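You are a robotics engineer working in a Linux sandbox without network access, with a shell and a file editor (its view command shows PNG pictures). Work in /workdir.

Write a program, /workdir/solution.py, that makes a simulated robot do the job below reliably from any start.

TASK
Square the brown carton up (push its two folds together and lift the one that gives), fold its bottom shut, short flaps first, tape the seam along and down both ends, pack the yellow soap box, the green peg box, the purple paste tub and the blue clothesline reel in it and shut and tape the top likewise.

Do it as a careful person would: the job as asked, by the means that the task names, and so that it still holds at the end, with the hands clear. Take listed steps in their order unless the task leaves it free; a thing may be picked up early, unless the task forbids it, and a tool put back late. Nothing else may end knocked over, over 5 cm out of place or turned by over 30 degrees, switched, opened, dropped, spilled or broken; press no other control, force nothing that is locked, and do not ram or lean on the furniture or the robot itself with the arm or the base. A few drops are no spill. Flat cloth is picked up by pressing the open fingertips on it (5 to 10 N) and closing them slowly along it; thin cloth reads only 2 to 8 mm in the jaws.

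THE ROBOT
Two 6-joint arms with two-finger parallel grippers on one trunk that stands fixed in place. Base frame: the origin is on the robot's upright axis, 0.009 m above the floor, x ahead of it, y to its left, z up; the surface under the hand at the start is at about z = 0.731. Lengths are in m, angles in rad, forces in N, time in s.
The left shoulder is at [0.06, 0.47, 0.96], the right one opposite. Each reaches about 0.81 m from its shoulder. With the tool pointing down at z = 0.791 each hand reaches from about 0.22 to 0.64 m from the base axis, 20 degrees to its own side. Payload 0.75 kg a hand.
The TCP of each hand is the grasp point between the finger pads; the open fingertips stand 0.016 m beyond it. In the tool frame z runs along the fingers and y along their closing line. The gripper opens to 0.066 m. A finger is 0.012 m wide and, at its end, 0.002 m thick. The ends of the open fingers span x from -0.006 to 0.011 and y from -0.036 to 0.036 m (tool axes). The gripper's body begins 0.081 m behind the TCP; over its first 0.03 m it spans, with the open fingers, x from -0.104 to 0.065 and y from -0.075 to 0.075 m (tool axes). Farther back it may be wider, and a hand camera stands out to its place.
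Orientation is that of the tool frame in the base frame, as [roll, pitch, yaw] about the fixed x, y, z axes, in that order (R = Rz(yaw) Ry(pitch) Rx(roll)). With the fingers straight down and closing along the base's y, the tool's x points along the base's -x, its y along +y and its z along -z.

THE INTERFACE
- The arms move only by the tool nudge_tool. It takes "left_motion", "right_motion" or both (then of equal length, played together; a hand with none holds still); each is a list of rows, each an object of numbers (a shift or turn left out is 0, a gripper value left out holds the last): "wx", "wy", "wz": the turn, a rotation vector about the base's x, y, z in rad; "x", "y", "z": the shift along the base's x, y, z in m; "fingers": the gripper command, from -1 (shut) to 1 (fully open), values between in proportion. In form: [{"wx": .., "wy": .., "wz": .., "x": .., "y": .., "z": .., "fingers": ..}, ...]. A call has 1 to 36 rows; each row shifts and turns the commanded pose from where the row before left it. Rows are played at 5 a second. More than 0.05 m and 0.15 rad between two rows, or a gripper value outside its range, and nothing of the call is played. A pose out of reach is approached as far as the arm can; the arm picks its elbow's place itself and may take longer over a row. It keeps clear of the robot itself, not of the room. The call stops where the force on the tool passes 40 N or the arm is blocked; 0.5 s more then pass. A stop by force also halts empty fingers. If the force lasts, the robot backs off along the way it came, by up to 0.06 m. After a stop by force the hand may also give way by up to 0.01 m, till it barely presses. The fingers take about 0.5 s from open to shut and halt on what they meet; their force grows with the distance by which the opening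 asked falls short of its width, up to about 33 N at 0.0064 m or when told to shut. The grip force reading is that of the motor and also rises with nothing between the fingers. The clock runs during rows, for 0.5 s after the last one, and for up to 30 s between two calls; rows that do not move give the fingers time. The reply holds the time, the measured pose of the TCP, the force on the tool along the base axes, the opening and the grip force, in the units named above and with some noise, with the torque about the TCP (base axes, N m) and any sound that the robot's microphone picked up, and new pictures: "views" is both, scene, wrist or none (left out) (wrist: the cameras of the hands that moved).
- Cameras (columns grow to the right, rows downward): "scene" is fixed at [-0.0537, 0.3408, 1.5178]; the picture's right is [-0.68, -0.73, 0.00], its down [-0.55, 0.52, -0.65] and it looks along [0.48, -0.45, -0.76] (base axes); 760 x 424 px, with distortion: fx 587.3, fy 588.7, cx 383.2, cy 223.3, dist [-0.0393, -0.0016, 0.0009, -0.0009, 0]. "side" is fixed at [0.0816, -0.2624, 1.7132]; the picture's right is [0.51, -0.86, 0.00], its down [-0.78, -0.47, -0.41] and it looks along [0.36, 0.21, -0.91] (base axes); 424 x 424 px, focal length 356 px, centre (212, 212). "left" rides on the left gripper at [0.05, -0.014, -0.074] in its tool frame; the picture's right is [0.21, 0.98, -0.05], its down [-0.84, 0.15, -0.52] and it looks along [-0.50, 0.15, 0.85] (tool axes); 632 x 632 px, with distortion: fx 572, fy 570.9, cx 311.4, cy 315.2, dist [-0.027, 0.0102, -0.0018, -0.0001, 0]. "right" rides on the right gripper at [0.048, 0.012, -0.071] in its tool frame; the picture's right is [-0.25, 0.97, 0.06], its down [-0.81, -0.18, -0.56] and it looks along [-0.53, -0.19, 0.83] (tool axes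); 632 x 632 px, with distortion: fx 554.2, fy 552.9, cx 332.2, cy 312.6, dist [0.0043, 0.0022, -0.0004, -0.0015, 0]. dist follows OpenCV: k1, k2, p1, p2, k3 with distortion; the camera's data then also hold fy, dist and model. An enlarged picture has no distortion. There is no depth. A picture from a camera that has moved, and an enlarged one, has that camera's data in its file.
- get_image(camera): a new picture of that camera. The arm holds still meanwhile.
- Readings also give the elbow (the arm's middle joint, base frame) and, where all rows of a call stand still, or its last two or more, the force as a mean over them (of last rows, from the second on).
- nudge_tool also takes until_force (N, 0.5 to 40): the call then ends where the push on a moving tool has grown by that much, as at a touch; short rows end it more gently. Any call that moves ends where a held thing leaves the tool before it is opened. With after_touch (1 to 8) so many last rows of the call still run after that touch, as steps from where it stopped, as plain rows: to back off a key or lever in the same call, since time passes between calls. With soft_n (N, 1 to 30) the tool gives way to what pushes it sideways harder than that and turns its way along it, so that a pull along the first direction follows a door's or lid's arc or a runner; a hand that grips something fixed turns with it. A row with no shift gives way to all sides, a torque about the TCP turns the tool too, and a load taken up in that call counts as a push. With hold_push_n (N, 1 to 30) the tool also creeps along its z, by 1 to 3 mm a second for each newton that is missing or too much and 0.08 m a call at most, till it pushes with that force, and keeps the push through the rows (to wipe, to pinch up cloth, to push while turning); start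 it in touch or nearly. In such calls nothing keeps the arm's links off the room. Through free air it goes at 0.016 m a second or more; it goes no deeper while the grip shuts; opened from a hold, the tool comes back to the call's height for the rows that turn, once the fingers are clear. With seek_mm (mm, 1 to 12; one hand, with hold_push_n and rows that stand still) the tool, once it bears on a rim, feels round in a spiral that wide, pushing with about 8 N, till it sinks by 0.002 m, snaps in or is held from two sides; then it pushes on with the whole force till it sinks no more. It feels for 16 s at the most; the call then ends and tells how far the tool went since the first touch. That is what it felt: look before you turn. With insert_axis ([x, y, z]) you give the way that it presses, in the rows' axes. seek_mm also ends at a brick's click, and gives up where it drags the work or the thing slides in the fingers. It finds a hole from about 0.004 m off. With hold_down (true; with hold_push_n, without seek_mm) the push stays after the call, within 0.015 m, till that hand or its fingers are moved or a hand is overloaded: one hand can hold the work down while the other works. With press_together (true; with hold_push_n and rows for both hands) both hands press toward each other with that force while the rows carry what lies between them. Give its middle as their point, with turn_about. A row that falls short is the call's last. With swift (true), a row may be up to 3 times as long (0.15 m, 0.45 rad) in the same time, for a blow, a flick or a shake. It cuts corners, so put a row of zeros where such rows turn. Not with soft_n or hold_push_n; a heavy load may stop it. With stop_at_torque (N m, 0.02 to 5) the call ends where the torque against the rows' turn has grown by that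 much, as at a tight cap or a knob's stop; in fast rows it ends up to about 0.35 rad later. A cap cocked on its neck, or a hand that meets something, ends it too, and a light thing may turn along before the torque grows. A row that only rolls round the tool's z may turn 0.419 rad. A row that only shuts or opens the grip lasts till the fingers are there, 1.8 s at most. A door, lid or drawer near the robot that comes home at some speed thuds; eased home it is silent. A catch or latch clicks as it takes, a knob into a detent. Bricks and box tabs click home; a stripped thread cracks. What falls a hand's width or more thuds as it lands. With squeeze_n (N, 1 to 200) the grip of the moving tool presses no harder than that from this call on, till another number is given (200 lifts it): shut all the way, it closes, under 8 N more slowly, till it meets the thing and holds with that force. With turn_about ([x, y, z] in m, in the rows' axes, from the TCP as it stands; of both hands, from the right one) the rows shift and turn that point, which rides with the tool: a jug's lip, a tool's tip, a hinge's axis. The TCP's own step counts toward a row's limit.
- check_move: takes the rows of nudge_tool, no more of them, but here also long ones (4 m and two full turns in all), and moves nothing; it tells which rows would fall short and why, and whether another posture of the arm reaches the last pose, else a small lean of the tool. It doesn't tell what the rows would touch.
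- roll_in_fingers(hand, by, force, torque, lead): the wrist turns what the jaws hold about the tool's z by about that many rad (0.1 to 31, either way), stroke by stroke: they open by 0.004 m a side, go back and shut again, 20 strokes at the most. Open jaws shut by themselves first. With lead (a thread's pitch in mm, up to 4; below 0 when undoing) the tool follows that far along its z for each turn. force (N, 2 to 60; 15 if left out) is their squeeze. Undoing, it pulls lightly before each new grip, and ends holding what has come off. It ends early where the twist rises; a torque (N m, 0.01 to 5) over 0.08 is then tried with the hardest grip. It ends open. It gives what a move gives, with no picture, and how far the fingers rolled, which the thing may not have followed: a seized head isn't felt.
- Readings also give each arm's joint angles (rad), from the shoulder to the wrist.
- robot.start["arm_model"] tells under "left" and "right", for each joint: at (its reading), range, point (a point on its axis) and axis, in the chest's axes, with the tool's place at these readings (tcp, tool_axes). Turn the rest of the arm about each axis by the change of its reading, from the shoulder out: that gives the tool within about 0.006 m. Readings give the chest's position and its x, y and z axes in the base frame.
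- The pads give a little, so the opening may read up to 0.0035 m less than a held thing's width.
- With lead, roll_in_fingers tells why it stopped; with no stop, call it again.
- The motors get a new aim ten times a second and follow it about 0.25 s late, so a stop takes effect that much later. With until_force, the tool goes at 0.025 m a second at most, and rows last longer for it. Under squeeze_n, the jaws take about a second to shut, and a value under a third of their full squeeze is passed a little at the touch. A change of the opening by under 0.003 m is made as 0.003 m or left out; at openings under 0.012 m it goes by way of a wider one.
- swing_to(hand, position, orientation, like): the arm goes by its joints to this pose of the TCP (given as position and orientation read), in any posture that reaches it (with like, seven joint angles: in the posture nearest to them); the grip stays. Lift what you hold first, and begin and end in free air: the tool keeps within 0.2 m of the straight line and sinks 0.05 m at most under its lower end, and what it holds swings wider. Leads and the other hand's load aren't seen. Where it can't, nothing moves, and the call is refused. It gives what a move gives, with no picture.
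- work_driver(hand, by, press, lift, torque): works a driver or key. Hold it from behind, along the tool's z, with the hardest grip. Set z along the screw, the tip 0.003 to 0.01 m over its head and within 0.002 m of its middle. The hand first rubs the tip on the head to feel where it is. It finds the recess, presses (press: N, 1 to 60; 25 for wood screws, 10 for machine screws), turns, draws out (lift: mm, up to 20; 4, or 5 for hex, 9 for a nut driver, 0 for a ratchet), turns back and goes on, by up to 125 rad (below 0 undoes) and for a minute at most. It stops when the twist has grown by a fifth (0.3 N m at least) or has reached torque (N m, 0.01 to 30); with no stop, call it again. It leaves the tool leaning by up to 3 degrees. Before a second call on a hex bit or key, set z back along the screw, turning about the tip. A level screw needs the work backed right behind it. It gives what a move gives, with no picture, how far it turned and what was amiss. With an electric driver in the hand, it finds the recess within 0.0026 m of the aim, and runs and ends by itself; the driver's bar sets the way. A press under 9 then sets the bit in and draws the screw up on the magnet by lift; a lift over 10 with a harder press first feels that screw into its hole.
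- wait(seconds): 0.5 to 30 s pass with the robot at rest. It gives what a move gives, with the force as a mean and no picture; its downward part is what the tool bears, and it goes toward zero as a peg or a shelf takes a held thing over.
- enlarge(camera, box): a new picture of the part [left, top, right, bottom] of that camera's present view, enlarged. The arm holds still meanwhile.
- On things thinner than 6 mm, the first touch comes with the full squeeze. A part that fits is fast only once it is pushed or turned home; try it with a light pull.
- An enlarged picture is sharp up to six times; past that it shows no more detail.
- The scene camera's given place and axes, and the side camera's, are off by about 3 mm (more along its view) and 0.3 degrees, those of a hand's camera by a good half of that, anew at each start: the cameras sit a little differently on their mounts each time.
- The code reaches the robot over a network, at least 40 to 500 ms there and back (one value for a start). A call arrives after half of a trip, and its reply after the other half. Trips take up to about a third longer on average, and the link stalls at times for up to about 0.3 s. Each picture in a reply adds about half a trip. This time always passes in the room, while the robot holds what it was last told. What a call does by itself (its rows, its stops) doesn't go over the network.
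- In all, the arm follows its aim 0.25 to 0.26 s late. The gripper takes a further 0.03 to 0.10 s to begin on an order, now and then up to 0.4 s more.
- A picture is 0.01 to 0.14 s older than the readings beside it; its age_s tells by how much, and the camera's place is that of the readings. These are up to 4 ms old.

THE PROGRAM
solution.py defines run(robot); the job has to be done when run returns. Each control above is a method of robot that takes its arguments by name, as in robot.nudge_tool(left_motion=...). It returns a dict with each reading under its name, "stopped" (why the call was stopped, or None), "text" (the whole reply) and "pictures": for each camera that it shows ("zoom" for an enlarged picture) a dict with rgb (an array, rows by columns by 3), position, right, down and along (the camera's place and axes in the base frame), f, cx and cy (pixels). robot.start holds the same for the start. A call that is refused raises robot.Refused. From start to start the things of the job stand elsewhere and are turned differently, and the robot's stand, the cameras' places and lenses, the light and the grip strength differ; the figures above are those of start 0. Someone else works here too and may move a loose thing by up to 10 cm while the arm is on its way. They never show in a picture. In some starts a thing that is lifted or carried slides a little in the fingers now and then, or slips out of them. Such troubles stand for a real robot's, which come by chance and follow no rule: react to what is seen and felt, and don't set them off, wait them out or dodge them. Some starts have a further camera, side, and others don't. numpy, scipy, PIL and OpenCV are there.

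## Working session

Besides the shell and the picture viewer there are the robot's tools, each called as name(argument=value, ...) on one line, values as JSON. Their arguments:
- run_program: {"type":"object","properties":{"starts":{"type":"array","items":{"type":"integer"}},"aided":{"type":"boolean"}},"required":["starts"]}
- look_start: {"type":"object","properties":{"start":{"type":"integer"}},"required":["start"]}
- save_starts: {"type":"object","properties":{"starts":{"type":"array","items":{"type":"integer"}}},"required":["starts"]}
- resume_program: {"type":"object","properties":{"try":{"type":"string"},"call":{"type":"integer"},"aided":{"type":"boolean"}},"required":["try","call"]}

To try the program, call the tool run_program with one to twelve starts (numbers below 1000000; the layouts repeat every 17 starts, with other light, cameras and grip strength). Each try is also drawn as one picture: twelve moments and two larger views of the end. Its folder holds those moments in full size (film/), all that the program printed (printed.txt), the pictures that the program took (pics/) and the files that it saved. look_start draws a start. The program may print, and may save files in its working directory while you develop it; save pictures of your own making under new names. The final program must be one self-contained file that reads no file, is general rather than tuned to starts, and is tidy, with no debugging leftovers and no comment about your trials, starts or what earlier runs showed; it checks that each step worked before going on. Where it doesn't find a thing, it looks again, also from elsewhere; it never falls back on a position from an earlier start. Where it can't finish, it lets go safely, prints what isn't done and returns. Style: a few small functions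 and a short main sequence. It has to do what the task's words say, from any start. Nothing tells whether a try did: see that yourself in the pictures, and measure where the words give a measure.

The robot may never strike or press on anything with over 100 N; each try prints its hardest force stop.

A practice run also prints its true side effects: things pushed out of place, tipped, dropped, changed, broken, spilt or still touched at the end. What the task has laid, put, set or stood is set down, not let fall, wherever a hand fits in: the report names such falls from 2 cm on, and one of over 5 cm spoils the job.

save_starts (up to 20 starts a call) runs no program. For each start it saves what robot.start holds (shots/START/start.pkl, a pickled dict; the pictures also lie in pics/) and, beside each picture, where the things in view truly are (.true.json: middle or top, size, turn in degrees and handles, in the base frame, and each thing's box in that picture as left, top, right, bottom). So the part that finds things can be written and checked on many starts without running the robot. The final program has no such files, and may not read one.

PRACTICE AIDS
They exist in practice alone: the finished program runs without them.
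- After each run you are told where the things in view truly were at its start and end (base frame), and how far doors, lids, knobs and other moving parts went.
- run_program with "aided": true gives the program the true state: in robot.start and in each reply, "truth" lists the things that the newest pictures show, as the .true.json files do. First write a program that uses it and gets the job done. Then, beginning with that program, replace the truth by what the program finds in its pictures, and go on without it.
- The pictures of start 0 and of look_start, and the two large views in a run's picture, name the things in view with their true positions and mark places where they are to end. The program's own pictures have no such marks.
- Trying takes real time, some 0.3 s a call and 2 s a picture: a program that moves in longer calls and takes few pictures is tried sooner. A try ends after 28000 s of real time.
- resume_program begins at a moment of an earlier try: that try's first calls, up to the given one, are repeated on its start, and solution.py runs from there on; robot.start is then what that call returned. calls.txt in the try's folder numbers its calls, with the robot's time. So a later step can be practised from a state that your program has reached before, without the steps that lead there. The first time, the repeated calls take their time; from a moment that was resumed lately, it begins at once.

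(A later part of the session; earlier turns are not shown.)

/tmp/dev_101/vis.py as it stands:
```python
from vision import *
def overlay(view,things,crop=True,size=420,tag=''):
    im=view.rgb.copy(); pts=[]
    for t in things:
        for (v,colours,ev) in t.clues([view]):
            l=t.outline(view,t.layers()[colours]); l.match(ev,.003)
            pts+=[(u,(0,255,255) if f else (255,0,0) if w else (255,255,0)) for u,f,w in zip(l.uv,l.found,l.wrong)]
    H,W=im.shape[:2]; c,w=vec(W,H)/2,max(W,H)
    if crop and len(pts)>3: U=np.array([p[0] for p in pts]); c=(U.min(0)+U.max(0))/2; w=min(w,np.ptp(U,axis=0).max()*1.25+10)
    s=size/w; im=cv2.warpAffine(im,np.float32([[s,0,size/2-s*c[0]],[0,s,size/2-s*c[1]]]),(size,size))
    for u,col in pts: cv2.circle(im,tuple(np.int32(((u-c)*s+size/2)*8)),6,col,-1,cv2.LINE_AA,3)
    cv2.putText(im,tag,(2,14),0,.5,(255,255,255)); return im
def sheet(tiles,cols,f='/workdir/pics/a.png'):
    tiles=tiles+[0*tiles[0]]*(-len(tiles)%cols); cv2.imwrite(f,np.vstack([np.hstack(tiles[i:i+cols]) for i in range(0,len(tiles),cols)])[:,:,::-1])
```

```bash
cd /workdir && cat dev/job1.py dev/job3.py
```

```text
from vision import *

# ---------------------------------------------------------------- surveying the table

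def bed(carton):
    """The frame on the table amid the wall on which the carton lies; x points away from the robot."""
    return carton.T @ pose(rot(Z, carton.form[0]) @ vec(-.085, 0, -.0505) - .004 * X, rot(Y, 90))


def lying(carton, angle):
    """The pose and form of the lying carton if its walls are opened by the angle."""
    opened = Thing(carton.name, carton_shape, carton.T, np.r_[angle - 90, carton.form[1:]])
    return bed(carton) @ inv(bed(opened)) @ carton.T, opened.form


def survey(bench):
    """Finds the things of the job, and the errors of the arms and cameras."""
    first = list(bench.first.values())
    carton = Thing('carton', carton_shape, pose(SHELF_EDGE + (.17, -.2, -.088), rot(Y, -90)), (-88, 0, 0, 0, 0, 0))
    bench.discover(carton, first, .25, range(-48, 49, 8))
    F = bed(carton)
    bench.table = F[2, 3]
    board = Thing('board', board_shape, F @ pose((.08, .27, 0)), (.28, .183), [carton])
    leaflet = Thing('leaflet', leaflet_shape, F @ pose((.23, -.06, 0)), (), [carton, board])
    bench.discover(board, first, .15, range(-30, 31, 10))
    bench.discover(leaflet, first, .14, range(-24, 25, 6))
    carton.rivals = [board]
    bench.find('right', carton, .1, range(-24, 25, 8))
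    views = []
    for hand, (turn, roll, down, distance) in product(HANDS, ((35, 90, 55, .4), (0, 160, 45, .4), (-35, -90, 55, .4),
                                                              (0, -30, 65, .28), (20, 45, 50, .28), (0, 0, 45, .45))):
        bench.watch(hand, carton, turn, roll, down, distance)
        views.append(bench.view(hand))
    if bench.calibrate(views + [bench.view(camera, carton) for camera in bench.fixed]) < SURE:
        raise Failed('the cameras do not agree on the carton')
    F = bed(carton)
    bench.table = board.T[2, 3] = leaflet.T[2, 3] = F[2, 3]
    gun = Thing('gun', gun_shape, F @ pose((-.05, -.43, .029)))
    bench.find('right', gun, .2, range(-90, 91, 8))
    bench.find('left', board, .03, (-8, 0, 8), (.01, .01))
    views += [bench.view(camera) for camera in bench.first]
    leaflet.fit(views, ON_TABLE)
    bench.map_table(views)
    carton.rivals, gun.backdrop = [board, gun], [carton, board, leaflet]
    views = bench.views(board)
    for name, (shape, size) in GOODS.items():
        if bench.discover(Thing(name, shape, board.T @ pose(.012 * Z), size), views, .2, range(0, 180, 15)) < SURE:
            bench.find('left', Thing(name, shape, board.T @ pose(.012 * Z), size), .25, range(0, 180, 15))


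# ---------------------------------------------------------------- squaring the carton up

def blade(side, down, slant, roll):
    """Shut fingers as a blade along a fold, leaning away from it to the side and slanted toward the robot."""
    return aim(-90 * side, down) @ rot(X, -side * slant) @ rot(Z, roll)


def stop_strokes(F):
    """The left fingertips push the left fold along the table, and later make way for the rising wall."""
    def stroke(x, down, slant, roll, rise):
        way = [(vec(x, y, z + abs(slant) * 1e-4), down) for y, z in ((.131, .05), (.131, .018), (.131, .004), (.107, .004), (.114, .006))]
        way += [((x, .108, .006) + rot(X, -a) @ (0, -rise * part, .006), min(down, 138 - a)) for a, part in ((70, .5), (80, 1), (90, 1))]
        return [F @ tip_at(p, blade(1, lean, slant, roll)) for p, lean in way + [((x, .155, .07), 48), ((x, .29, .13), 48)]]
    return [(30 * rise - 15 * x + abs(slant) / 60 + (70 - down) / 32, stroke(x, down, slant, roll, rise))
            for x, down, slant, roll, rise in product((0, -.035, -.06), (70, 62, 54), (0, 15, -15, 30, 42), (-90, 90), (.01, .035))]


def lift_strokes(F, angle):
    """The right fingertips feel the table, take the right fold and, lying in its groove, lead it up and over."""
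    def stroke(x, down, slant, roll):
        def fold(a):
            return vec(x, -.132, .0095 if a else .0053 + (down - 60) * 1.2e-4) - .171 * rot(X, -max(a, angle)) @ Y
        way = [(vec(x, -.303, z), down) for z in (.05, .012, .004 + slant * 1e-4)]
        way += [(fold(0), down), (fold(14), down), (fold(14), 48)]
        way += [(fold(a), np.interp(a, (40, 90), (48, 70))) for a in range(20, 131, 10)]
        return [F @ tip_at(p, blade(-1, lean, slant, roll)) for p, lean in way]
    return [(abs(x) * 30 + slant / 30 + (down - 60) / 14, stroke(x, down, slant, roll))
            for x, down, slant, roll in product((0, -.03, .03), (60, 67, 74, 82), (0, 15, 30), (90, -90))]


def make_room(bench, carton):
    """Slides the flat carton under a fingertip to where both hands get at its folds."""
    def costs(_):
        yield max(bench.crowding(Thing('carton', carton_shape, *lying(carton, angle)), .012, .06) for angle in (2, 12, 30, 130))
        yield bench.rate('left', stop_strokes(bed(carton)), 0, ('carton', 'table'), .015)
        yield bench.rate('right', lift_strokes(bed(carton), 2), 0, ('carton', 'table'), .012)

    F = bed(carton)
    places = [(10 * np.hypot(x, y) + abs(turn) / 20 + 1.5 * any((x, y, turn)),
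               pose((x, y, 0)) @ F @ pose(R=rot(Z, turn)) @ inv(F) @ carton.T)
              for x, y, turn in product((0, -.012, .012, -.03, .03, -.06, .06), np.arange(-3, 4) * .02, (0, -9, 9, -18, 18))]
    goal, spots = bench.best_place(carton, places, costs), place(inv(carton.T) @ F, [(0, .04, .011), (0, -.21, .011)])
    for _ in range(4):
        offs = norm(place(goal - carton.T, spots), axis=1)
        if offs.max() < .009:
            return
        bench.drag('right', carton, spots[offs.argmax()], place(goal, spots[offs.argmax()]), 6)


def open_walls(bench, carton, higher):
    """Pushes the folds together, lifts the right one and holds the walls beyond square till they will stay square."""
    def squeeze(angle, force, share=1.):
        push = F[:3, :3] @ rot(X, -angle) @ vec(force * skew, force, min(angle / 20, 4))
        return dict(left=-share * push * (1, 1, 0) - 5 * Z * (angle == 0), right=push)

    for _ in range(3):
        F = bed(carton)
        stop = bench.go('left', stop_strokes(F), 0, ('carton', 'table'), .012)
        lift = bench.go('right', lift_strokes(F, carton.form[0] + 90), 0, ('carton', 'table'), .012)
        if bench.look(carton) < .004:
            break
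    skew = place(stop[2] - lift[2], .016 * Z) @ F[:3, 0] / .41
    bench.follow(dict(left=stop[1:2], right=lift[1:2]), 2)
    bench.follow(dict(left=stop[2:3], right=lift[2:3]), 2, .02, -10 * Z)
    stop = list(pose(-np.clip(bench.lag('left'), -.004, .004) * Z) @ stop)
    lift = list(pose((higher - bench.lag('right')) * Z) @ lift)
    print('felt', 1e3 * bench.lag('left')[2:], 1e3 * bench.lag('right')[2:], end=' ')  # dev
    bench.move(dict(right=lift[3:4]), push=dict(right=NONE))
    bench.settle('right')
    bench.follow(dict(left=stop[3:4] * 2), 6, .03, -2.5 * Z)
    bench.note('pushed')  # dev
    bench.move(dict(left=stop[4:5], right=[bench.tool('right')]), .03, push=squeeze(0, 8))
    bench.move(dict(right=lift[4:6]), .05)
    bench.press(squeeze(0, 16))
    bench.note('16N')  # dev
    bench.move(dict(left=stop[4:5], right=lift[6:9]), .05, push=squeeze(40, 14))
    bench.note('40')  # dev
    bench.move(dict(left=stop[4:5], right=lift[9:11]), .05, push=squeeze(60, 16, .5))
    bench.move(dict(left=stop[5:8], right=lift[11:14]), .05, push=squeeze(90, 16, 0))
    bench.move(dict(left=stop[8:]))
    bench.note('90')  # dev
    bench.move(dict(right=lift[14:]), .05, push=dict(right=-8 * Z))
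    bench.rest(60)
    bench.move(dict(right=lift[16:13:-1]), .05, push=dict(right=-5 * Z))
    bench.move(dict(right=[pose(.04 * Z) @ lift[13]]), .02, push=dict(right=NONE))


def see_lying(bench, carton):
    """Sees where the lying carton is and how far it is open."""
    def fitted(angle):
        carton.T, carton.form = guesses[angle]
        spread = (.02, .02, .01, 0, 0, .1, 8 * (angle > 2))
        return bench.discover(carton, views, .12, (-8, 0, 8)) and carton.fit(views, spread), carton.T, carton.form

    guesses = {angle: lying(carton, angle) for angle in (2, 10, 35, 60, 90)}
    carton.T, carton.form = guesses[90]
    bench.watch('left', carton, -35, down=35)
    views = bench.views(carton, False)
    _, carton.T, carton.form = max(map(fitted, guesses), key=lambda seen: seen[0])
    if carton.form[0] < -83:
        fitted(2)
    bench.show(carton, 'square')  # dev


def square_up(bench):
    carton = bench.things['carton']
    for higher in (0, -.002, .002):
        if carton.form[0] < -83:
            make_room(bench, carton)
        open_walls(bench, carton, higher)
        see_lying(bench, carton)
        if abs(carton.form[0]) < 12:
            return
    raise Failed('the carton does not stay square')
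from job2 import *

# ---------------------------------------------------------------- packing

SLOTS = {'soap box': (-.048, .066), 'peg box': (.042, .06), 'paste tub': (.042, -.022), 'clothesline reel': (-.048, -.016)}


def grip_on(turn, tilt, pitch):
    """A grip across a good, in its frame: turned, tilted toward one finger and pitched about the closing line."""
    R = rot(Z, turn) @ rot(X, tilt) @ rot(Y, pitch) @ aim(0, 90)
    return tip_at(.008 * R[:, 2] * (1, 1, 0) + max(.015, .004 + .033 * abs(R[2, 1])) * Z, R)


def down_to(T, height=.07):
    return [pose(height * Z) @ T, T]


def turns_of(good):
    return range(0, 360, 180 if len(good.form) == 3 else 30)


def slot_of(bench, good):
    """Where a good is let go; it leans toward the middle, since only there the hand fits in."""
    x, y = SLOTS[good.name]
    return bench.things['carton'].T @ pose((x, y, -.085), rot(Y, -555 * x) @ rot(Z, 90))


def packing_grips(bench, good):
    """The grips, with their costs, with which the right hand best reaches into the carton; it takes a box toward one end."""
    def grip(turn, pitch):
        return pose(rot(Z, turn) @ X * max(good.form[0] / 2 - .03, 0)) @ grip_on(turn, 0, pitch)

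    blocks = bench.room('carton', *GOODS) + list(bench.things['carton'].blocks(False))
    rated = [(abs(pitch) / 30 + bench.choose('right', [(0, down_to(slot_of(bench, good) @ grip(turn, pitch), .21))],
                                             blocks, good.form[-2] + .012, None, .008)[0], turn, pitch)
             for turn, pitch in product((0, 180), (0, -8, 8, -15, 15, -22, 22))]
    return [(cost, grip(turn, pitch)) for (cost, _, pitch), turn in product(sorted(rated)[:4], turns_of(good))]


def ground(bench, T):
    """The height of the board, of the carton's bottom or of the table under T."""
    return bench.table + max(height * (block_distance(level(T, bench.table)[:3, 3], bench.things[name].blocks()) < .004)
                             for name, height in (('board', .012), ('carton', .009)))


def is_packed(bench, good):
    corners = place(inv(bench.things['carton'].T), good.corners())
    return (np.abs(corners.mean(0)[:2]) < (.075, .11)).all() and corners[:, 2].max() < -.005


def find_good(bench, good):
    """Looks for a good that may have fallen, also onto its side, with the nearer hand first."""
    def fitted(sizes):
        good.T, good.form = last, form[sizes]
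        bench.discover(good, views, .3, range(0, 180, 15))
        good.T = level(good.T, ground(bench, good.T))
        return good.fit(views, ON_TABLE), good.T, good.form

    last, form = level(good.T, bench.table + .006), good.form
    faces = ([0, 1, 2], [0, 2, 1]) if 'box' in good.name else ([0, 1], [0, 1, 0])
    for (turn, down), hand in product(((0, 70), (35, 50)), HANDS[::1 if last[1, 3] > 0 else -1]):
        bench.watch(hand, good, turn, down=down)
        views = bench.views(good, False)
        sure, good.T, good.form = max(map(fitted, faces), key=lambda seen: seen[0])
        bench.show(good, f'found {sure:.2f}')  # dev
        if sure > SURE:
            return
        good.T, good.form = last, form
    raise Failed(f'the {good.name} is not to be seen')


def pick(bench, hand, good, grips):
    """Takes a good with the best of the grips."""
    stroke = bench.approach(hand, good, lambda: [(cost, down_to(good.T @ grip)) for cost, grip in grips], .066)
    good.home, good.astray = level(good.T, ground(bench, good.T)), True
    low = good.home @ inv(good.T) @ stroke[1]
    if not bench.follow({hand: [pose(.03 * Z) @ low, low, low]}, 2, .05) or norm(bench.lag(hand)) > .012:
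        raise Failed(f'the fingers do not get round the {good.name}')
    bench.grip({hand: 0}, squeeze_n=10)
    if abs(bench.width(hand) - good.form[-2]) > .01:
        raise Failed(f'the {good.name} is not between the fingers')
    bench.carry(hand, good, .1)
    bench.move({hand: stroke[:1]}, .08, push={hand: NONE})
    bench.check_grip(good)


def set_down(bench, good, T, height, turns=(0,)):
    """Lowers the held good from a height to the pose T and lets go."""
    hand, blocks = good.hand, bench.room('carton', *GOODS) + list(bench.things['carton'].blocks(False))
    strokes = [(0, down_to(T @ pose(R=rot(Z, turn)) @ good.grip, height)) for turn in turns]
    stroke = bench.choose(hand, strokes, blocks, bench.width(hand), None, .008)[1]
    if stroke is None:
        raise Failed(f'the {hand} hand cannot set the {good.name} down')
    goal = bench.go(hand, [(0, stroke)], enough=-1)[1] @ inv(good.grip)
    low = goal @ bench.check_grip(good)
    bench.follow({hand: [pose(z * Z) @ low for z in np.linspace(height, 0, int(height / .05) + 2)] + [low]}, 2, .08)
    bench.press({hand: NONE})
    bench.release(good, bench.width(hand) + .012, T[2, 3])
    bench.move({hand: [low @ pose(-.025 * Z), pose(height * Z) @ low @ pose(-.01 * Z)]}, .08)


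def fetching_grips(good):
    return [(abs(tilt) / 6 + abs(pitch) / 30, grip_on(turn, tilt, pitch))
            for turn, tilt, pitch in product(turns_of(good), (0, 12, -12, 22, -22), range(-45, 46, 15))]


def grip_cost(bench, hand, good, grips, T):
    """The cost of the best of the grips if the good stands at T."""
    return bench.rate(hand, [(cost, down_to(T @ grip)) for cost, grip in grips], .066, (good.name,), .003)


def hand_over(bench, good):
    """The left hand sets a good down where the right one can take it."""
    def costs(T):
        raised = T[2, 3] > bench.table
        yield bench.crowding(good, .008, but=('board',) * int(raised)) + 1000 * raised * block_distance(good.corners()[::2], board).max()
        yield grip_cost(bench, 'right', good, right_grips, T)
        yield grip_cost(bench, 'left', good, left_grips, T)

    def rated(grips, T):
        return sorted([(grip_cost(bench, 'left', good, [grip], T), grip[1]) for grip in grips], key=lambda g: g[0])

    board = list(bench.things['board'].blocks())
    left_grips, right_grips = rated(fetching_grips(good), good.T)[:8], packing_grips(bench, good)
    spot = bench.best_place(good, [(3 * np.hypot(x - .35, y), pose((x, y, bench.table + z), rot(Z, yaw))) for x, y, z, yaw in product(
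        np.arange(.28, .5, .04), np.arange(-.08, .13, .04), (0, .012), range(0, 360, 30))], costs)
    pick(bench, 'left', good, rated(left_grips, spot)[:1])
    set_down(bench, good, spot, .07)
    bench.watch('left', bench.things['carton'], 20, down=45, distance=.55)


def draw_near(bench, good):
    """Slides a good that is hard to take toward the left arm, after setting aside what is in its way."""
    def hard():
        print('   hard', good.name[:4], round(grip_cost(bench, 'left', good, fetching_grips(good), good.T), 1))  # dev
        return grip_cost(bench, 'left', good, fetching_grips(good), good.T) > 4

    for _ in range(3):
        middle, way = place(good.T, .018 * Z), .048 * unit((bench.arms['left'].shoulder - good.T[:3, 3]) * (1, 1, 0))
        for other in map(bench.things.get, GOODS):
            if other is not good and block_distance(middle + way, other.blocks()) < .04 and hard():
                hand_over(bench, other)
        if not hard():
            return
        bench.drag('left', good, place(inv(good.T), middle - way), middle + .2 * way, 0)


def put_in(bench, good):
    grips = packing_grips(bench, good)
    if grip_cost(bench, 'right', good, grips, good.T) > grips[0][0] + 1.5:
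        draw_near(bench, good)
        hand_over(bench, good)
    pick(bench, 'right', good, grips)
    see_carton(bench)
    set_down(bench, good, slot_of(bench, good), .21, turns_of(good))
    good.T = level(good.T, bench.table + .009)
    bench.watch('right', good, down=80, distance=.38)
    bench.look(good, spread=(.02, .02, .003, .05, .05, .1))
    bench.inside()  # dev


def pack(name, bench):
    """A good counts as astray from when it is first touched till it is seen in the carton."""
    for good in map(bench.things.get, GOODS):
        if good.astray:
            find_good(bench, good)
    good = bench.things[name]
    if not is_packed(bench, good):
        good.astray = True
        put_in(bench, good)
    if not is_packed(bench, good):
        raise Failed(f'the {name} is not in the carton')
    good.astray = False


# ---------------------------------------------------------------- the job

STEPS = [('finding the things', survey), ('squaring the carton up', square_up), ('standing it bottom up', stand_up),
         ('folding the bottom shut', fold_shut), ('taping the bottom', tape_bottom), ('turning the carton upright', turn_over),
         *[(f'packing the {name}', partial(pack, name)) for name in SLOTS],
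         ('folding the top shut', fold_shut), ('taping the top', tape_top)]


def let_go(bench):
    """Sets down what is held where it came from, and draws the hands back unless they hold the seam."""
    for thing in filter(lambda t: t.hand, bench.things.values()):
        with suppress(Failed):
            bench.press({thing.hand: NONE})
            bench.grip({thing.hand: 0})
            if thing.name in GOODS:
                bench.check_grip(thing)
                set_down(bench, thing, thing.home, .07)
            else:
                put_gun(bench, thing.home)
        if thing.hand and bench.width(thing.hand) < .012:
            bench.release(thing, .02, thing.home[2, 3])
    for arm in filter(lambda a: not a.holds_seam, bench.arms.values()):
        with suppress(Failed):
            if not arm.mass:
                bench.grip({arm.name: min(bench.width(arm.name) + .015, .066)}, squeeze_n=200)
            if gap(arm.balls(arm.q), bench.room()) < .02:
                bench.leave(arm.name, pose(), .02 * Z - .06 * arm.tool()[:3, 2])


def attempt(bench, step, tries=5):
    """Does a step, and again if it did not work; gives what went wrong at the last try, or None."""
    for _ in range(tries):
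        try:
            return step(bench)
        except (Failed, bench.robot.Refused) as error:
            trouble = error
            bench.failed(error)  # dev
            let_go(bench)
    return trouble


def run(robot):
    bench = Bench(robot)
    for i, (_, step) in enumerate(STEPS):
        trouble = attempt(bench, step)
        if trouble:
            bench.arms['left'].holds_seam = False
            let_go(bench)
            print(f'Stopped because {trouble}. Not done:', '; '.join(words for words, _ in STEPS[i:]))
            return
```

```bash
cd /workdir && ls runs/115* | head -30; cat dev/l; cat dev/stub; grep -h "place carton" runs/115*/log.txt runs/115/*/log.txt 2>/dev/null | cut -c1-150 | head -40
```

```text
runs/115_start35:
calls.txt
film
film.png
log.txt
look1007.jpg
look1011.jpg
look1024.jpg
look1027.jpg
look1033.jpg
look1038.jpg
look1047.jpg
look1058.jpg
look1070.jpg
look1082.jpg
look1093.jpg
look1104.jpg
look1110.jpg
look1115.jpg
look1124.jpg
look1137.jpg
look1149.jpg
look1161.jpg
look1172.jpg
look1183.jpg
look1189.jpg
look1194.jpg
look1203.jpg
look1216.jpg
look1228.jpg
#!/bin/bash
# l RUNGLOB [from] [to] : compact log
cat /workdir/runs/$1*/log.txt | sed 's/\[[0-9]*\] rip/r/g; s/^ *//; s/ look / /; s/-0\b/0/g; s/+0.0/./g' | awk -v a=${2:-0} -v b=${3:-9999} '{if($1~/^[0-9]+$/)n=$1+0; if(n>=a&&n<=b)print}' | cut -c1-170
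#!/bin/bash
# stub LAST TRIES : dev solution.py
cat > /workdir/solution.py <<F
import sys; sys.path.insert(0,'/workdir/dev')
from log import main
import job3
def run(robot): main(robot,job3.STEPS,${1:-None},${2:-3},${3:-0},${4:-None})
F
   place carton [ 337. -167.] -4 2.9 [0.  0.7 0. ]
   place carton [ 370. -250.] 15 3.7 [0.  0.9 0.1 0.  0.  0.6 0.1 0.1 0.5 0.1 0.8 0.1 0. ]
   place carton [ 350. -250.] 10 5.0 [0.  0.1 0.2 2.4 0.1 0.1 0.4 0.3 0.1 0.1 0.2]
   place carton [ 379. -242.] 2 2.3 [0.  1.3 1. ]
   place carton [ 350. -250.] 15 4.3 [0.  0.9 0.  0.  0.  0.1 0.1 0.  0.3 0.1 2.1 0.1 0. ]
   place carton [ 327. -207.] -2 2.6 [0.  0.7 0. ]
   place carton [ 350. -250.] 15 2.9 [0.  0.6 0.1 0.  0.  0.4 0.1 0.  0.  0.1 0.8 0.1 0. ]
   place carton [ 350. -250.] 10 5.5 [0.  0.1 0.1 2.5 0.1 0.2 0.9 0.3 0.1 0.  0.1]
   place carton [ 395. -196.] 22 3.5 [0.  0.9 0. ]
   place carton [ 390. -190.] 25 11.3 [0.  1.3 0.  0.  0.  0.8 0.1 0.  1.5 0.9 6.2 0.1 0. ]
   place carton [ 430. -210.] 15 6.3 [0.  0.1 0.1 3.1 0.  1.3 0.1 0.2 0.1 0.1 0. ]
   place carton [ 380. -166.] -2 1.7 [0.  1.1 0.5]
   place carton [ 350. -250.] 15 4.6 [0.  0.8 0.1 0.  0.  0.1 0.2 0.  0.1 0.1 2.4 0.1 0. ]
   place carton [ 350. -250.] 10 4.8 [0.  0.1 0.1 2.5 0.1 0.1 0.4 0.3 0.1 0.1 0. ]
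   place carton [356. -77.] -5 0.8 [0.  0.7 0. ]
   place carton [ 350. -250.] 15 3.1 [0.  0.7 0.1 0.  0.  0.2 0.1 0.1 0.1 0.1 1.1 0.1 0. ]
   place carton [ 350. -210.] 15 5.4 [0.  0.1 0.1 2.5 0.3 0.1 0.1 0.8 0.1 0.1 0. ]
   place carton [ 412. -258.] 11 2.7 [0.  1.1 1.6]
   place carton [ 370. -250.] 15 4.1 [0.  1.  0.  0.  0.  0.7 0.1 0.  0.6 0.1 0.8 0.1 0. ]
   place carton [ 370. -230.] 15 5.2 [0.  0.1 0.2 2.4 0.  0.7 0.1 0.7 0.1 0.1 0.2]
   place carton [ 315. -139.] 7 1.7 [0.  1.1 0.6]
   place carton [ 350. -250.] 15 2.8 [0.  0.7 0.1 0.  0.  0.2 0.1 0.1 0.1 0.1 0.8 0.1 0.1]
   place carton [ 350. -250.] 10 5.0 [0.  0.1 0.1 2.5 0.1 0.1 0.6 0.3 0.1 0.1 0. ]
   place carton [ 337. -257.] 2 6.5 [0.  2.3 1.8]
   place carton [ 350. -250.] 15 2.7 [0.  0.7 0.  0.  0.  0.2 0.1 0.  0.  0.1 0.7 0.1 0. ]
   place carton [ 350. -250.] 10 5.1 [0.  0.1 0.1 2.5 0.1 0.1 0.6 0.3 0.1 0.1 0. ]
   place carton [ 299. -276.] 3 3.4 [0.  1.2 0. ]
   place carton [ 350. -250.] 15 2.8 [0.  0.8 0.  0.  0.  0.1 0.1 0.  0.1 0.1 0.8 0.1 0. ]
   place carton [ 350. -250.] 10 4.8 [0.  0.1 0.1 2.5 0.1 0.1 0.4 0.3 0.1 0.  0.1]
```

```bash
cd /workdir && dev/l 115_start35 655 960 | grep -E "carton|==|FAIL|fail|stop" | cut -c1-150 | head -50; cat dev/log.py | head -80
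```

```text
== 655 done: packing the paste tub
717 carton q0.89 (327 -214)3 err (-2 2 1) r(0 0 0) 1/1 1/0 5/45 1/0 1/0
== 738 done: packing the clothesline reel
742 carton q0.90 (326 -214)4 err (-3 3 1) r(0 0 0) 1/1 0/0 5/44 1/0 1/0
[757] stopped in row 2 (right hand): the force on the tool passed its limit at 41 N (the readings are from after the stop)
766 carton q0.51 (335 -206)7 err (1 -49 -1) r(0 0 0) 1/1 -1/0 95/75 3/0 55/-1
[775] stopped in row 1 (right hand): the force on the tool passed its limit at 41 N (the readings are from after the stop)
793 carton q0.61 (326 -142)5 err (-2 -15 -1) r(0 0 0) 2/1 -1/0 95/66 2/0 95/17
[805] stopped in row 3 (right hand): the force on the tool passed its limit at 40 N (the readings are from after the stop)
814 carton q0.33 (326 -142)5 err (-33 -30 -1) r(0 0 -7) 2/1 0/1 90/-36 80/2 95/17
!! 814 the carton is not as expected ['fold_shut:106', 'see_carton:18', 'look:87', 'look:520']
826 carton q0.50 (356 -110)12 err (-2 2 -1) r(0 0 0) 1/1 1/1 90/-5 80/1 95/17
854 carton q0.94 (355 -109)12 err (-2 3 1) r(0 0 0) 1/1 2/1 95/97 3/1 55/60
[870] stopped in row 1 (right hand): the held thing left the tool
882 carton q0.95 (353 -109)11 err (-2 2 0) r(0 0 0) 1/1 2/1 95/97 1/1 95/94
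905 carton q0.97 (354 -108)12 err (-3 2 1) r(0 0 0) 2/1 1/1 90/89 79/80 95/94
932 carton q0.95 (353 -108)14 err (-3 2 0) r(0 0 0) 2/1 45/46 90/88 67/69 95/94
950 carton q0.96 (353 -109)13 err (-3 2 2) r(0 0 0) 1/1 89/90 90/90 89/90 95/94
== 950 done: folding the top shut
"""debug wrapper round Bench"""
import traceback,sys,pickle,os,glob,copy
from vis import *
np.set_printoptions(precision=3,suppress=True,linewidth=220)
NAMES={'soap box':'yellow soap box','peg box':'green peg box','paste tub':'purple paste tub','clothesline reel':'blue clothesline reel','gun':'red tape gun','board':'goods board','leaflet':'carton leaflet'}
def yaw(T): return np.degrees(np.arctan2(-T[0,1],T[1,1]))
def mm(v): return '('+' '.join(f'{x*1e3:.0f}' for x in v)+')'
def deg(v): return mm(np.degrees(v)/1e3)
_fit=Thing.fit
def fit(t,views,*a,**k): t.before=(t.T,t.form,t.grip,a[:2]); t.q=_fit(t,views,*a,**k); LAST[:]=views; return t.q
VERB=0; DUMP=1; os.makedirs('/tmp/dump',exist_ok=True); Arm.holds_seam=property(lambda a:a.__dict__.get('hs',a.push[2]==-10),lambda a,v:a.__dict__.update(hs=v)); Thing.astray=False; Thing.hand=Thing.grip=Thing.home=Thing.backdrop=None; View.blocks={}; Thing.fit=fit; LAST=[]
class Log(Bench):
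    heard=''
    def __init__(s,robot):
        s.n=s.moved=0; s.T={}; s.tiles=[]; s.upd(robot.start); Bench.__init__(s,robot)
    def upd(s,r):
        for t in r.get('truth') or []: s.T[t.get('name','carton leaflet')]=dict(t,n=s.n)
    def call(s,name,**k):
        r=Bench.call(s,name,**k); s.n+=1; s.upd(r)
        if name not in('get_image','enlarge'): s.moved=s.n
        known=('stops so far','t:','left_','right_','chest','left joints allow','right joints allow')
        ex=[l for l in r['text'].split('\n') if l and not l.startswith(known)] if name not in('get_image','enlarge') else []
        if ex: print(f'[{s.n}]',' / '.join(e.split('; the commanded')[0][:150] for e in ex).replace('heard: ',''),end=' ' if len(ex)==1 and 'heard' in ex[0] else '\n')
        return r
    def err(s,name):
        th=s.things[name]; t=s.T.get(NAMES.get(name,'brown carton'))
        if not t: return '?'
        if name=='carton': K,f=s.true_carton(); return mm(th.T[:3,3]-K[:3,3])+f" r{deg(rotvec(th.T[:3,:3]@K[:3,:3].T))} "+' '.join(f'{a:.0f}/{b:.0f}' for a,b in zip(th.form,f))
        if name=='gun': a,b=th.T[:3,3]-t['handles'][0],place(th.T,(.0935,.0167,0))-t['centre']; return mm(a)+mm(a+(b-a)*2.5)
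        c=np.vstack(sum(th.shape(*th.form).values(),[])); p=place(th.T,(c.min(0)+c.max(0))/2)
        return mm(p-t['centre'])+f" {(yaw(th.T)-t['yaw']+45)%90-45:.0f} "+(mm(np.sort(np.ptp(c,axis=0))-np.sort(t['size'])) if len(th.form) else '')
    def true_carton(s):
        nm=max(t['n'] for k,t in s.T.items() if k.startswith('brown'))
        T={k[13:]:t for k,t in s.T.items() if k.startswith('brown') and t['n']>=s.moved}
        a=s.a=next((180-T[k]['now'] if k[0]=='b' else T[k]['now'] for k in('back wall','left wall','right wall') if k in T),getattr(s,'a',2))
        d=.17*vec(0,-np.cos(np.radians(a)),np.sin(np.radians(a))); mid=dict(front=-d/2,back=d/2,left=.12*Y,right=-.12*Y); A=[];B=[]
        for w,c in mid.items():
            for e,sg in(('top',1),('bottom',-1)):
                k=f'{w} {e} flap'
                if k in T: A.append(c+X*sg*(.0505 if w in('front','back') else .0465)); B.append(T[k]['pivot'])
        if '' in T: A.append(-d/2-.002*Z); B.append(T['']['centre'])
        if len(A)<3: return np.eye(4),np.zeros(5)
        A=np.array(A);B=np.array(B); R=Rotation.align_vectors(B-B.mean(0),A-A.mean(0))[0].as_matrix(); M=pose(B.mean(0)-R@A.mean(0),R)
        up=R[2,0]>.7; K=M@pose(R=rot(Y,90 if up else -90))@pose(.0505*Z)
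        return K,[(a-90)*(-1 if up else 1)]+[T.get(f"{w} {'top' if up else 'bottom'} flap",{}).get('now',np.nan) for w in (('front','left','back','right') if up else ('back','left','front','right'))]
    def note(s,tag=''):
        s.call('get_image',camera=s.fixed[-1]); K,f=s.true_carton()
        print('  ',s.n,tag,mm(place(K,-.0505*Z)),f'y{yaw(K):.0f} t{deg(np.arcsin(K[2,:2]))}',*[f'{a:.0f}' for a in f],'lag',*[mm(rot(Z,-yaw(K))@s.lag(h)) for h in HANDS])
    def go(s,hand,c,*a,**k):
        r=Bench.go(s,hand,c,*a,**k)
        if VERB>0: i=[i for i,x in enumerate(c) if x[1] is r][0]; print('  ',s.n,'go',hand,i,'of',len(c),f'{c[i][0]:.1f}',deg(s.arms[hand].q))
        return r
    def play(s,paths,*a,**k):
        r=Bench.play(s,paths,*a,**k)
        if VERB==3:
            if s.things['gun'].hand and s.arms['right'].push.any() and hasattr(s,'H') and place(inv(s.things['carton'].T)@s.tool('right')@inv(s.H),ROLLER)[1]>.11:
                s.roller(s.things['carton'].T); s.gunnote(); a=s.arms['right']; print('gaps',gap(a.balls(s.joints('right')),[],s.other('right')),gap(a.balls(s.joints('right')),s.room('carton')))
                sheet([overlay(v,[s.things['gun']],size=380,tag=f'{s.n} {v.camera}') for v in s.views(s.things['gun'])],3,f'g{s.n}.jpg')
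        elif VERB>1 and 'gun' in s.things and s.things['gun'].hand: s.gunnote()
        elif VERB>1 and a and a[0] is not None: s.note(' '.join(h[0]+mm(s.force(h)/1e3) for h in paths))
        return r
    def gunnote(s):
        s.call('get_image',camera='right'); t=s.T['red tape gun']; H=s.measured('right'); h,c=place(inv(H),t['handles'][0]),place(inv(H),t['centre']); d=c-h; e=np.array(t['centre'])-t['handles'][0]
        print('  ',s.n,f"al{np.degrees(np.arctan2(d[2],d[0])):.0f} tw{np.degrees(np.arcsin(-d[1]/norm(d)))-10:.0f} el{np.degrees(np.arcsin(-e[2]/norm(e))):.0f} h{mm(h)} F{s.reply['right_finger_force']:.0f} w{s.width('right')*1e3:.1f}",mm(s.force('right')/1e3),'lag',mm(s.lag('right')),f"s{s.arms['right'].strain(s.arms['right'].q):.2f}")
    def true_gun(s):
        from scipy.optimize import least_squares
        t=s.T['red tape gun']; G=s.measured('right')@inv(s.things['gun'].grip)
        def res(v):
            T=G@twist(v); y=np.radians(t['yaw'])
            return np.r_[(T[:3,3]-t['handles'][0])/3e-4,(place(T,(.0936,.0165,0))-t['centre'])/3e-4,(np.degrees(np.arccos(T[2,2]))-t['tilt'])/.3,(T[1,0]*np.cos(y)-T[0,0]*np.sin(y))/(.001+.005*norm(T[:2,0])),v[3]/.15]
        return G@twist(least_squares(res,np.zeros(6),x_scale=.01).x)
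    def wrist_force(s,hand='right'):
        a=s.arms[hand]; p=a.tool(a.q+1e-5*np.eye(7,6))[:,:3]@np.r_[a.push_at,1]; J=(p[:6]-p[6])/1e-5
        return a.push+np.linalg.lstsq(np.vstack([J*(SOFTNESS/FRICTION)[:,None],np.eye(3)/30]),np.r_[(a.q-s.joints(hand))/FRICTION,NONE],rcond=None)[0]
    def roller(s,K):
        s.call('get_image',camera=s.fixed[-1]); s.call('get_image',camera='right'); K=s.true_carton()[0]; W=s.true_gun(); G=inv(K)@W; N=inv(K)@s.measured('right')@inv(s.H); H=inv(W)@s.measured('right'); d=np.degrees
        print('  ',s.n,'roller',mm(place(N,ROLLER)),'true',mm(place(G,ROLLER)),f"e{d(np.arctan2(-G[2,0],-G[1,0])):.0f} sw{d(-G[1,2]):.0f} ln{d(G[2,2]):.0f} a{d(np.arctan2(H[0,2],-H[2,2])):.0f} tw{d(H[0,1]*np.sign(H[1,1])):.0f} rl{d(H[2,1]*np.sign(H[1,1])):.0f} w{s.width('right')*1e3:.1f} F{np.round(s.wrist_force()@K[:3,:3],1)}")
    def rolled(s,last):
        if last or VERB==-1: s.roller(0)
    def inside(s):
```

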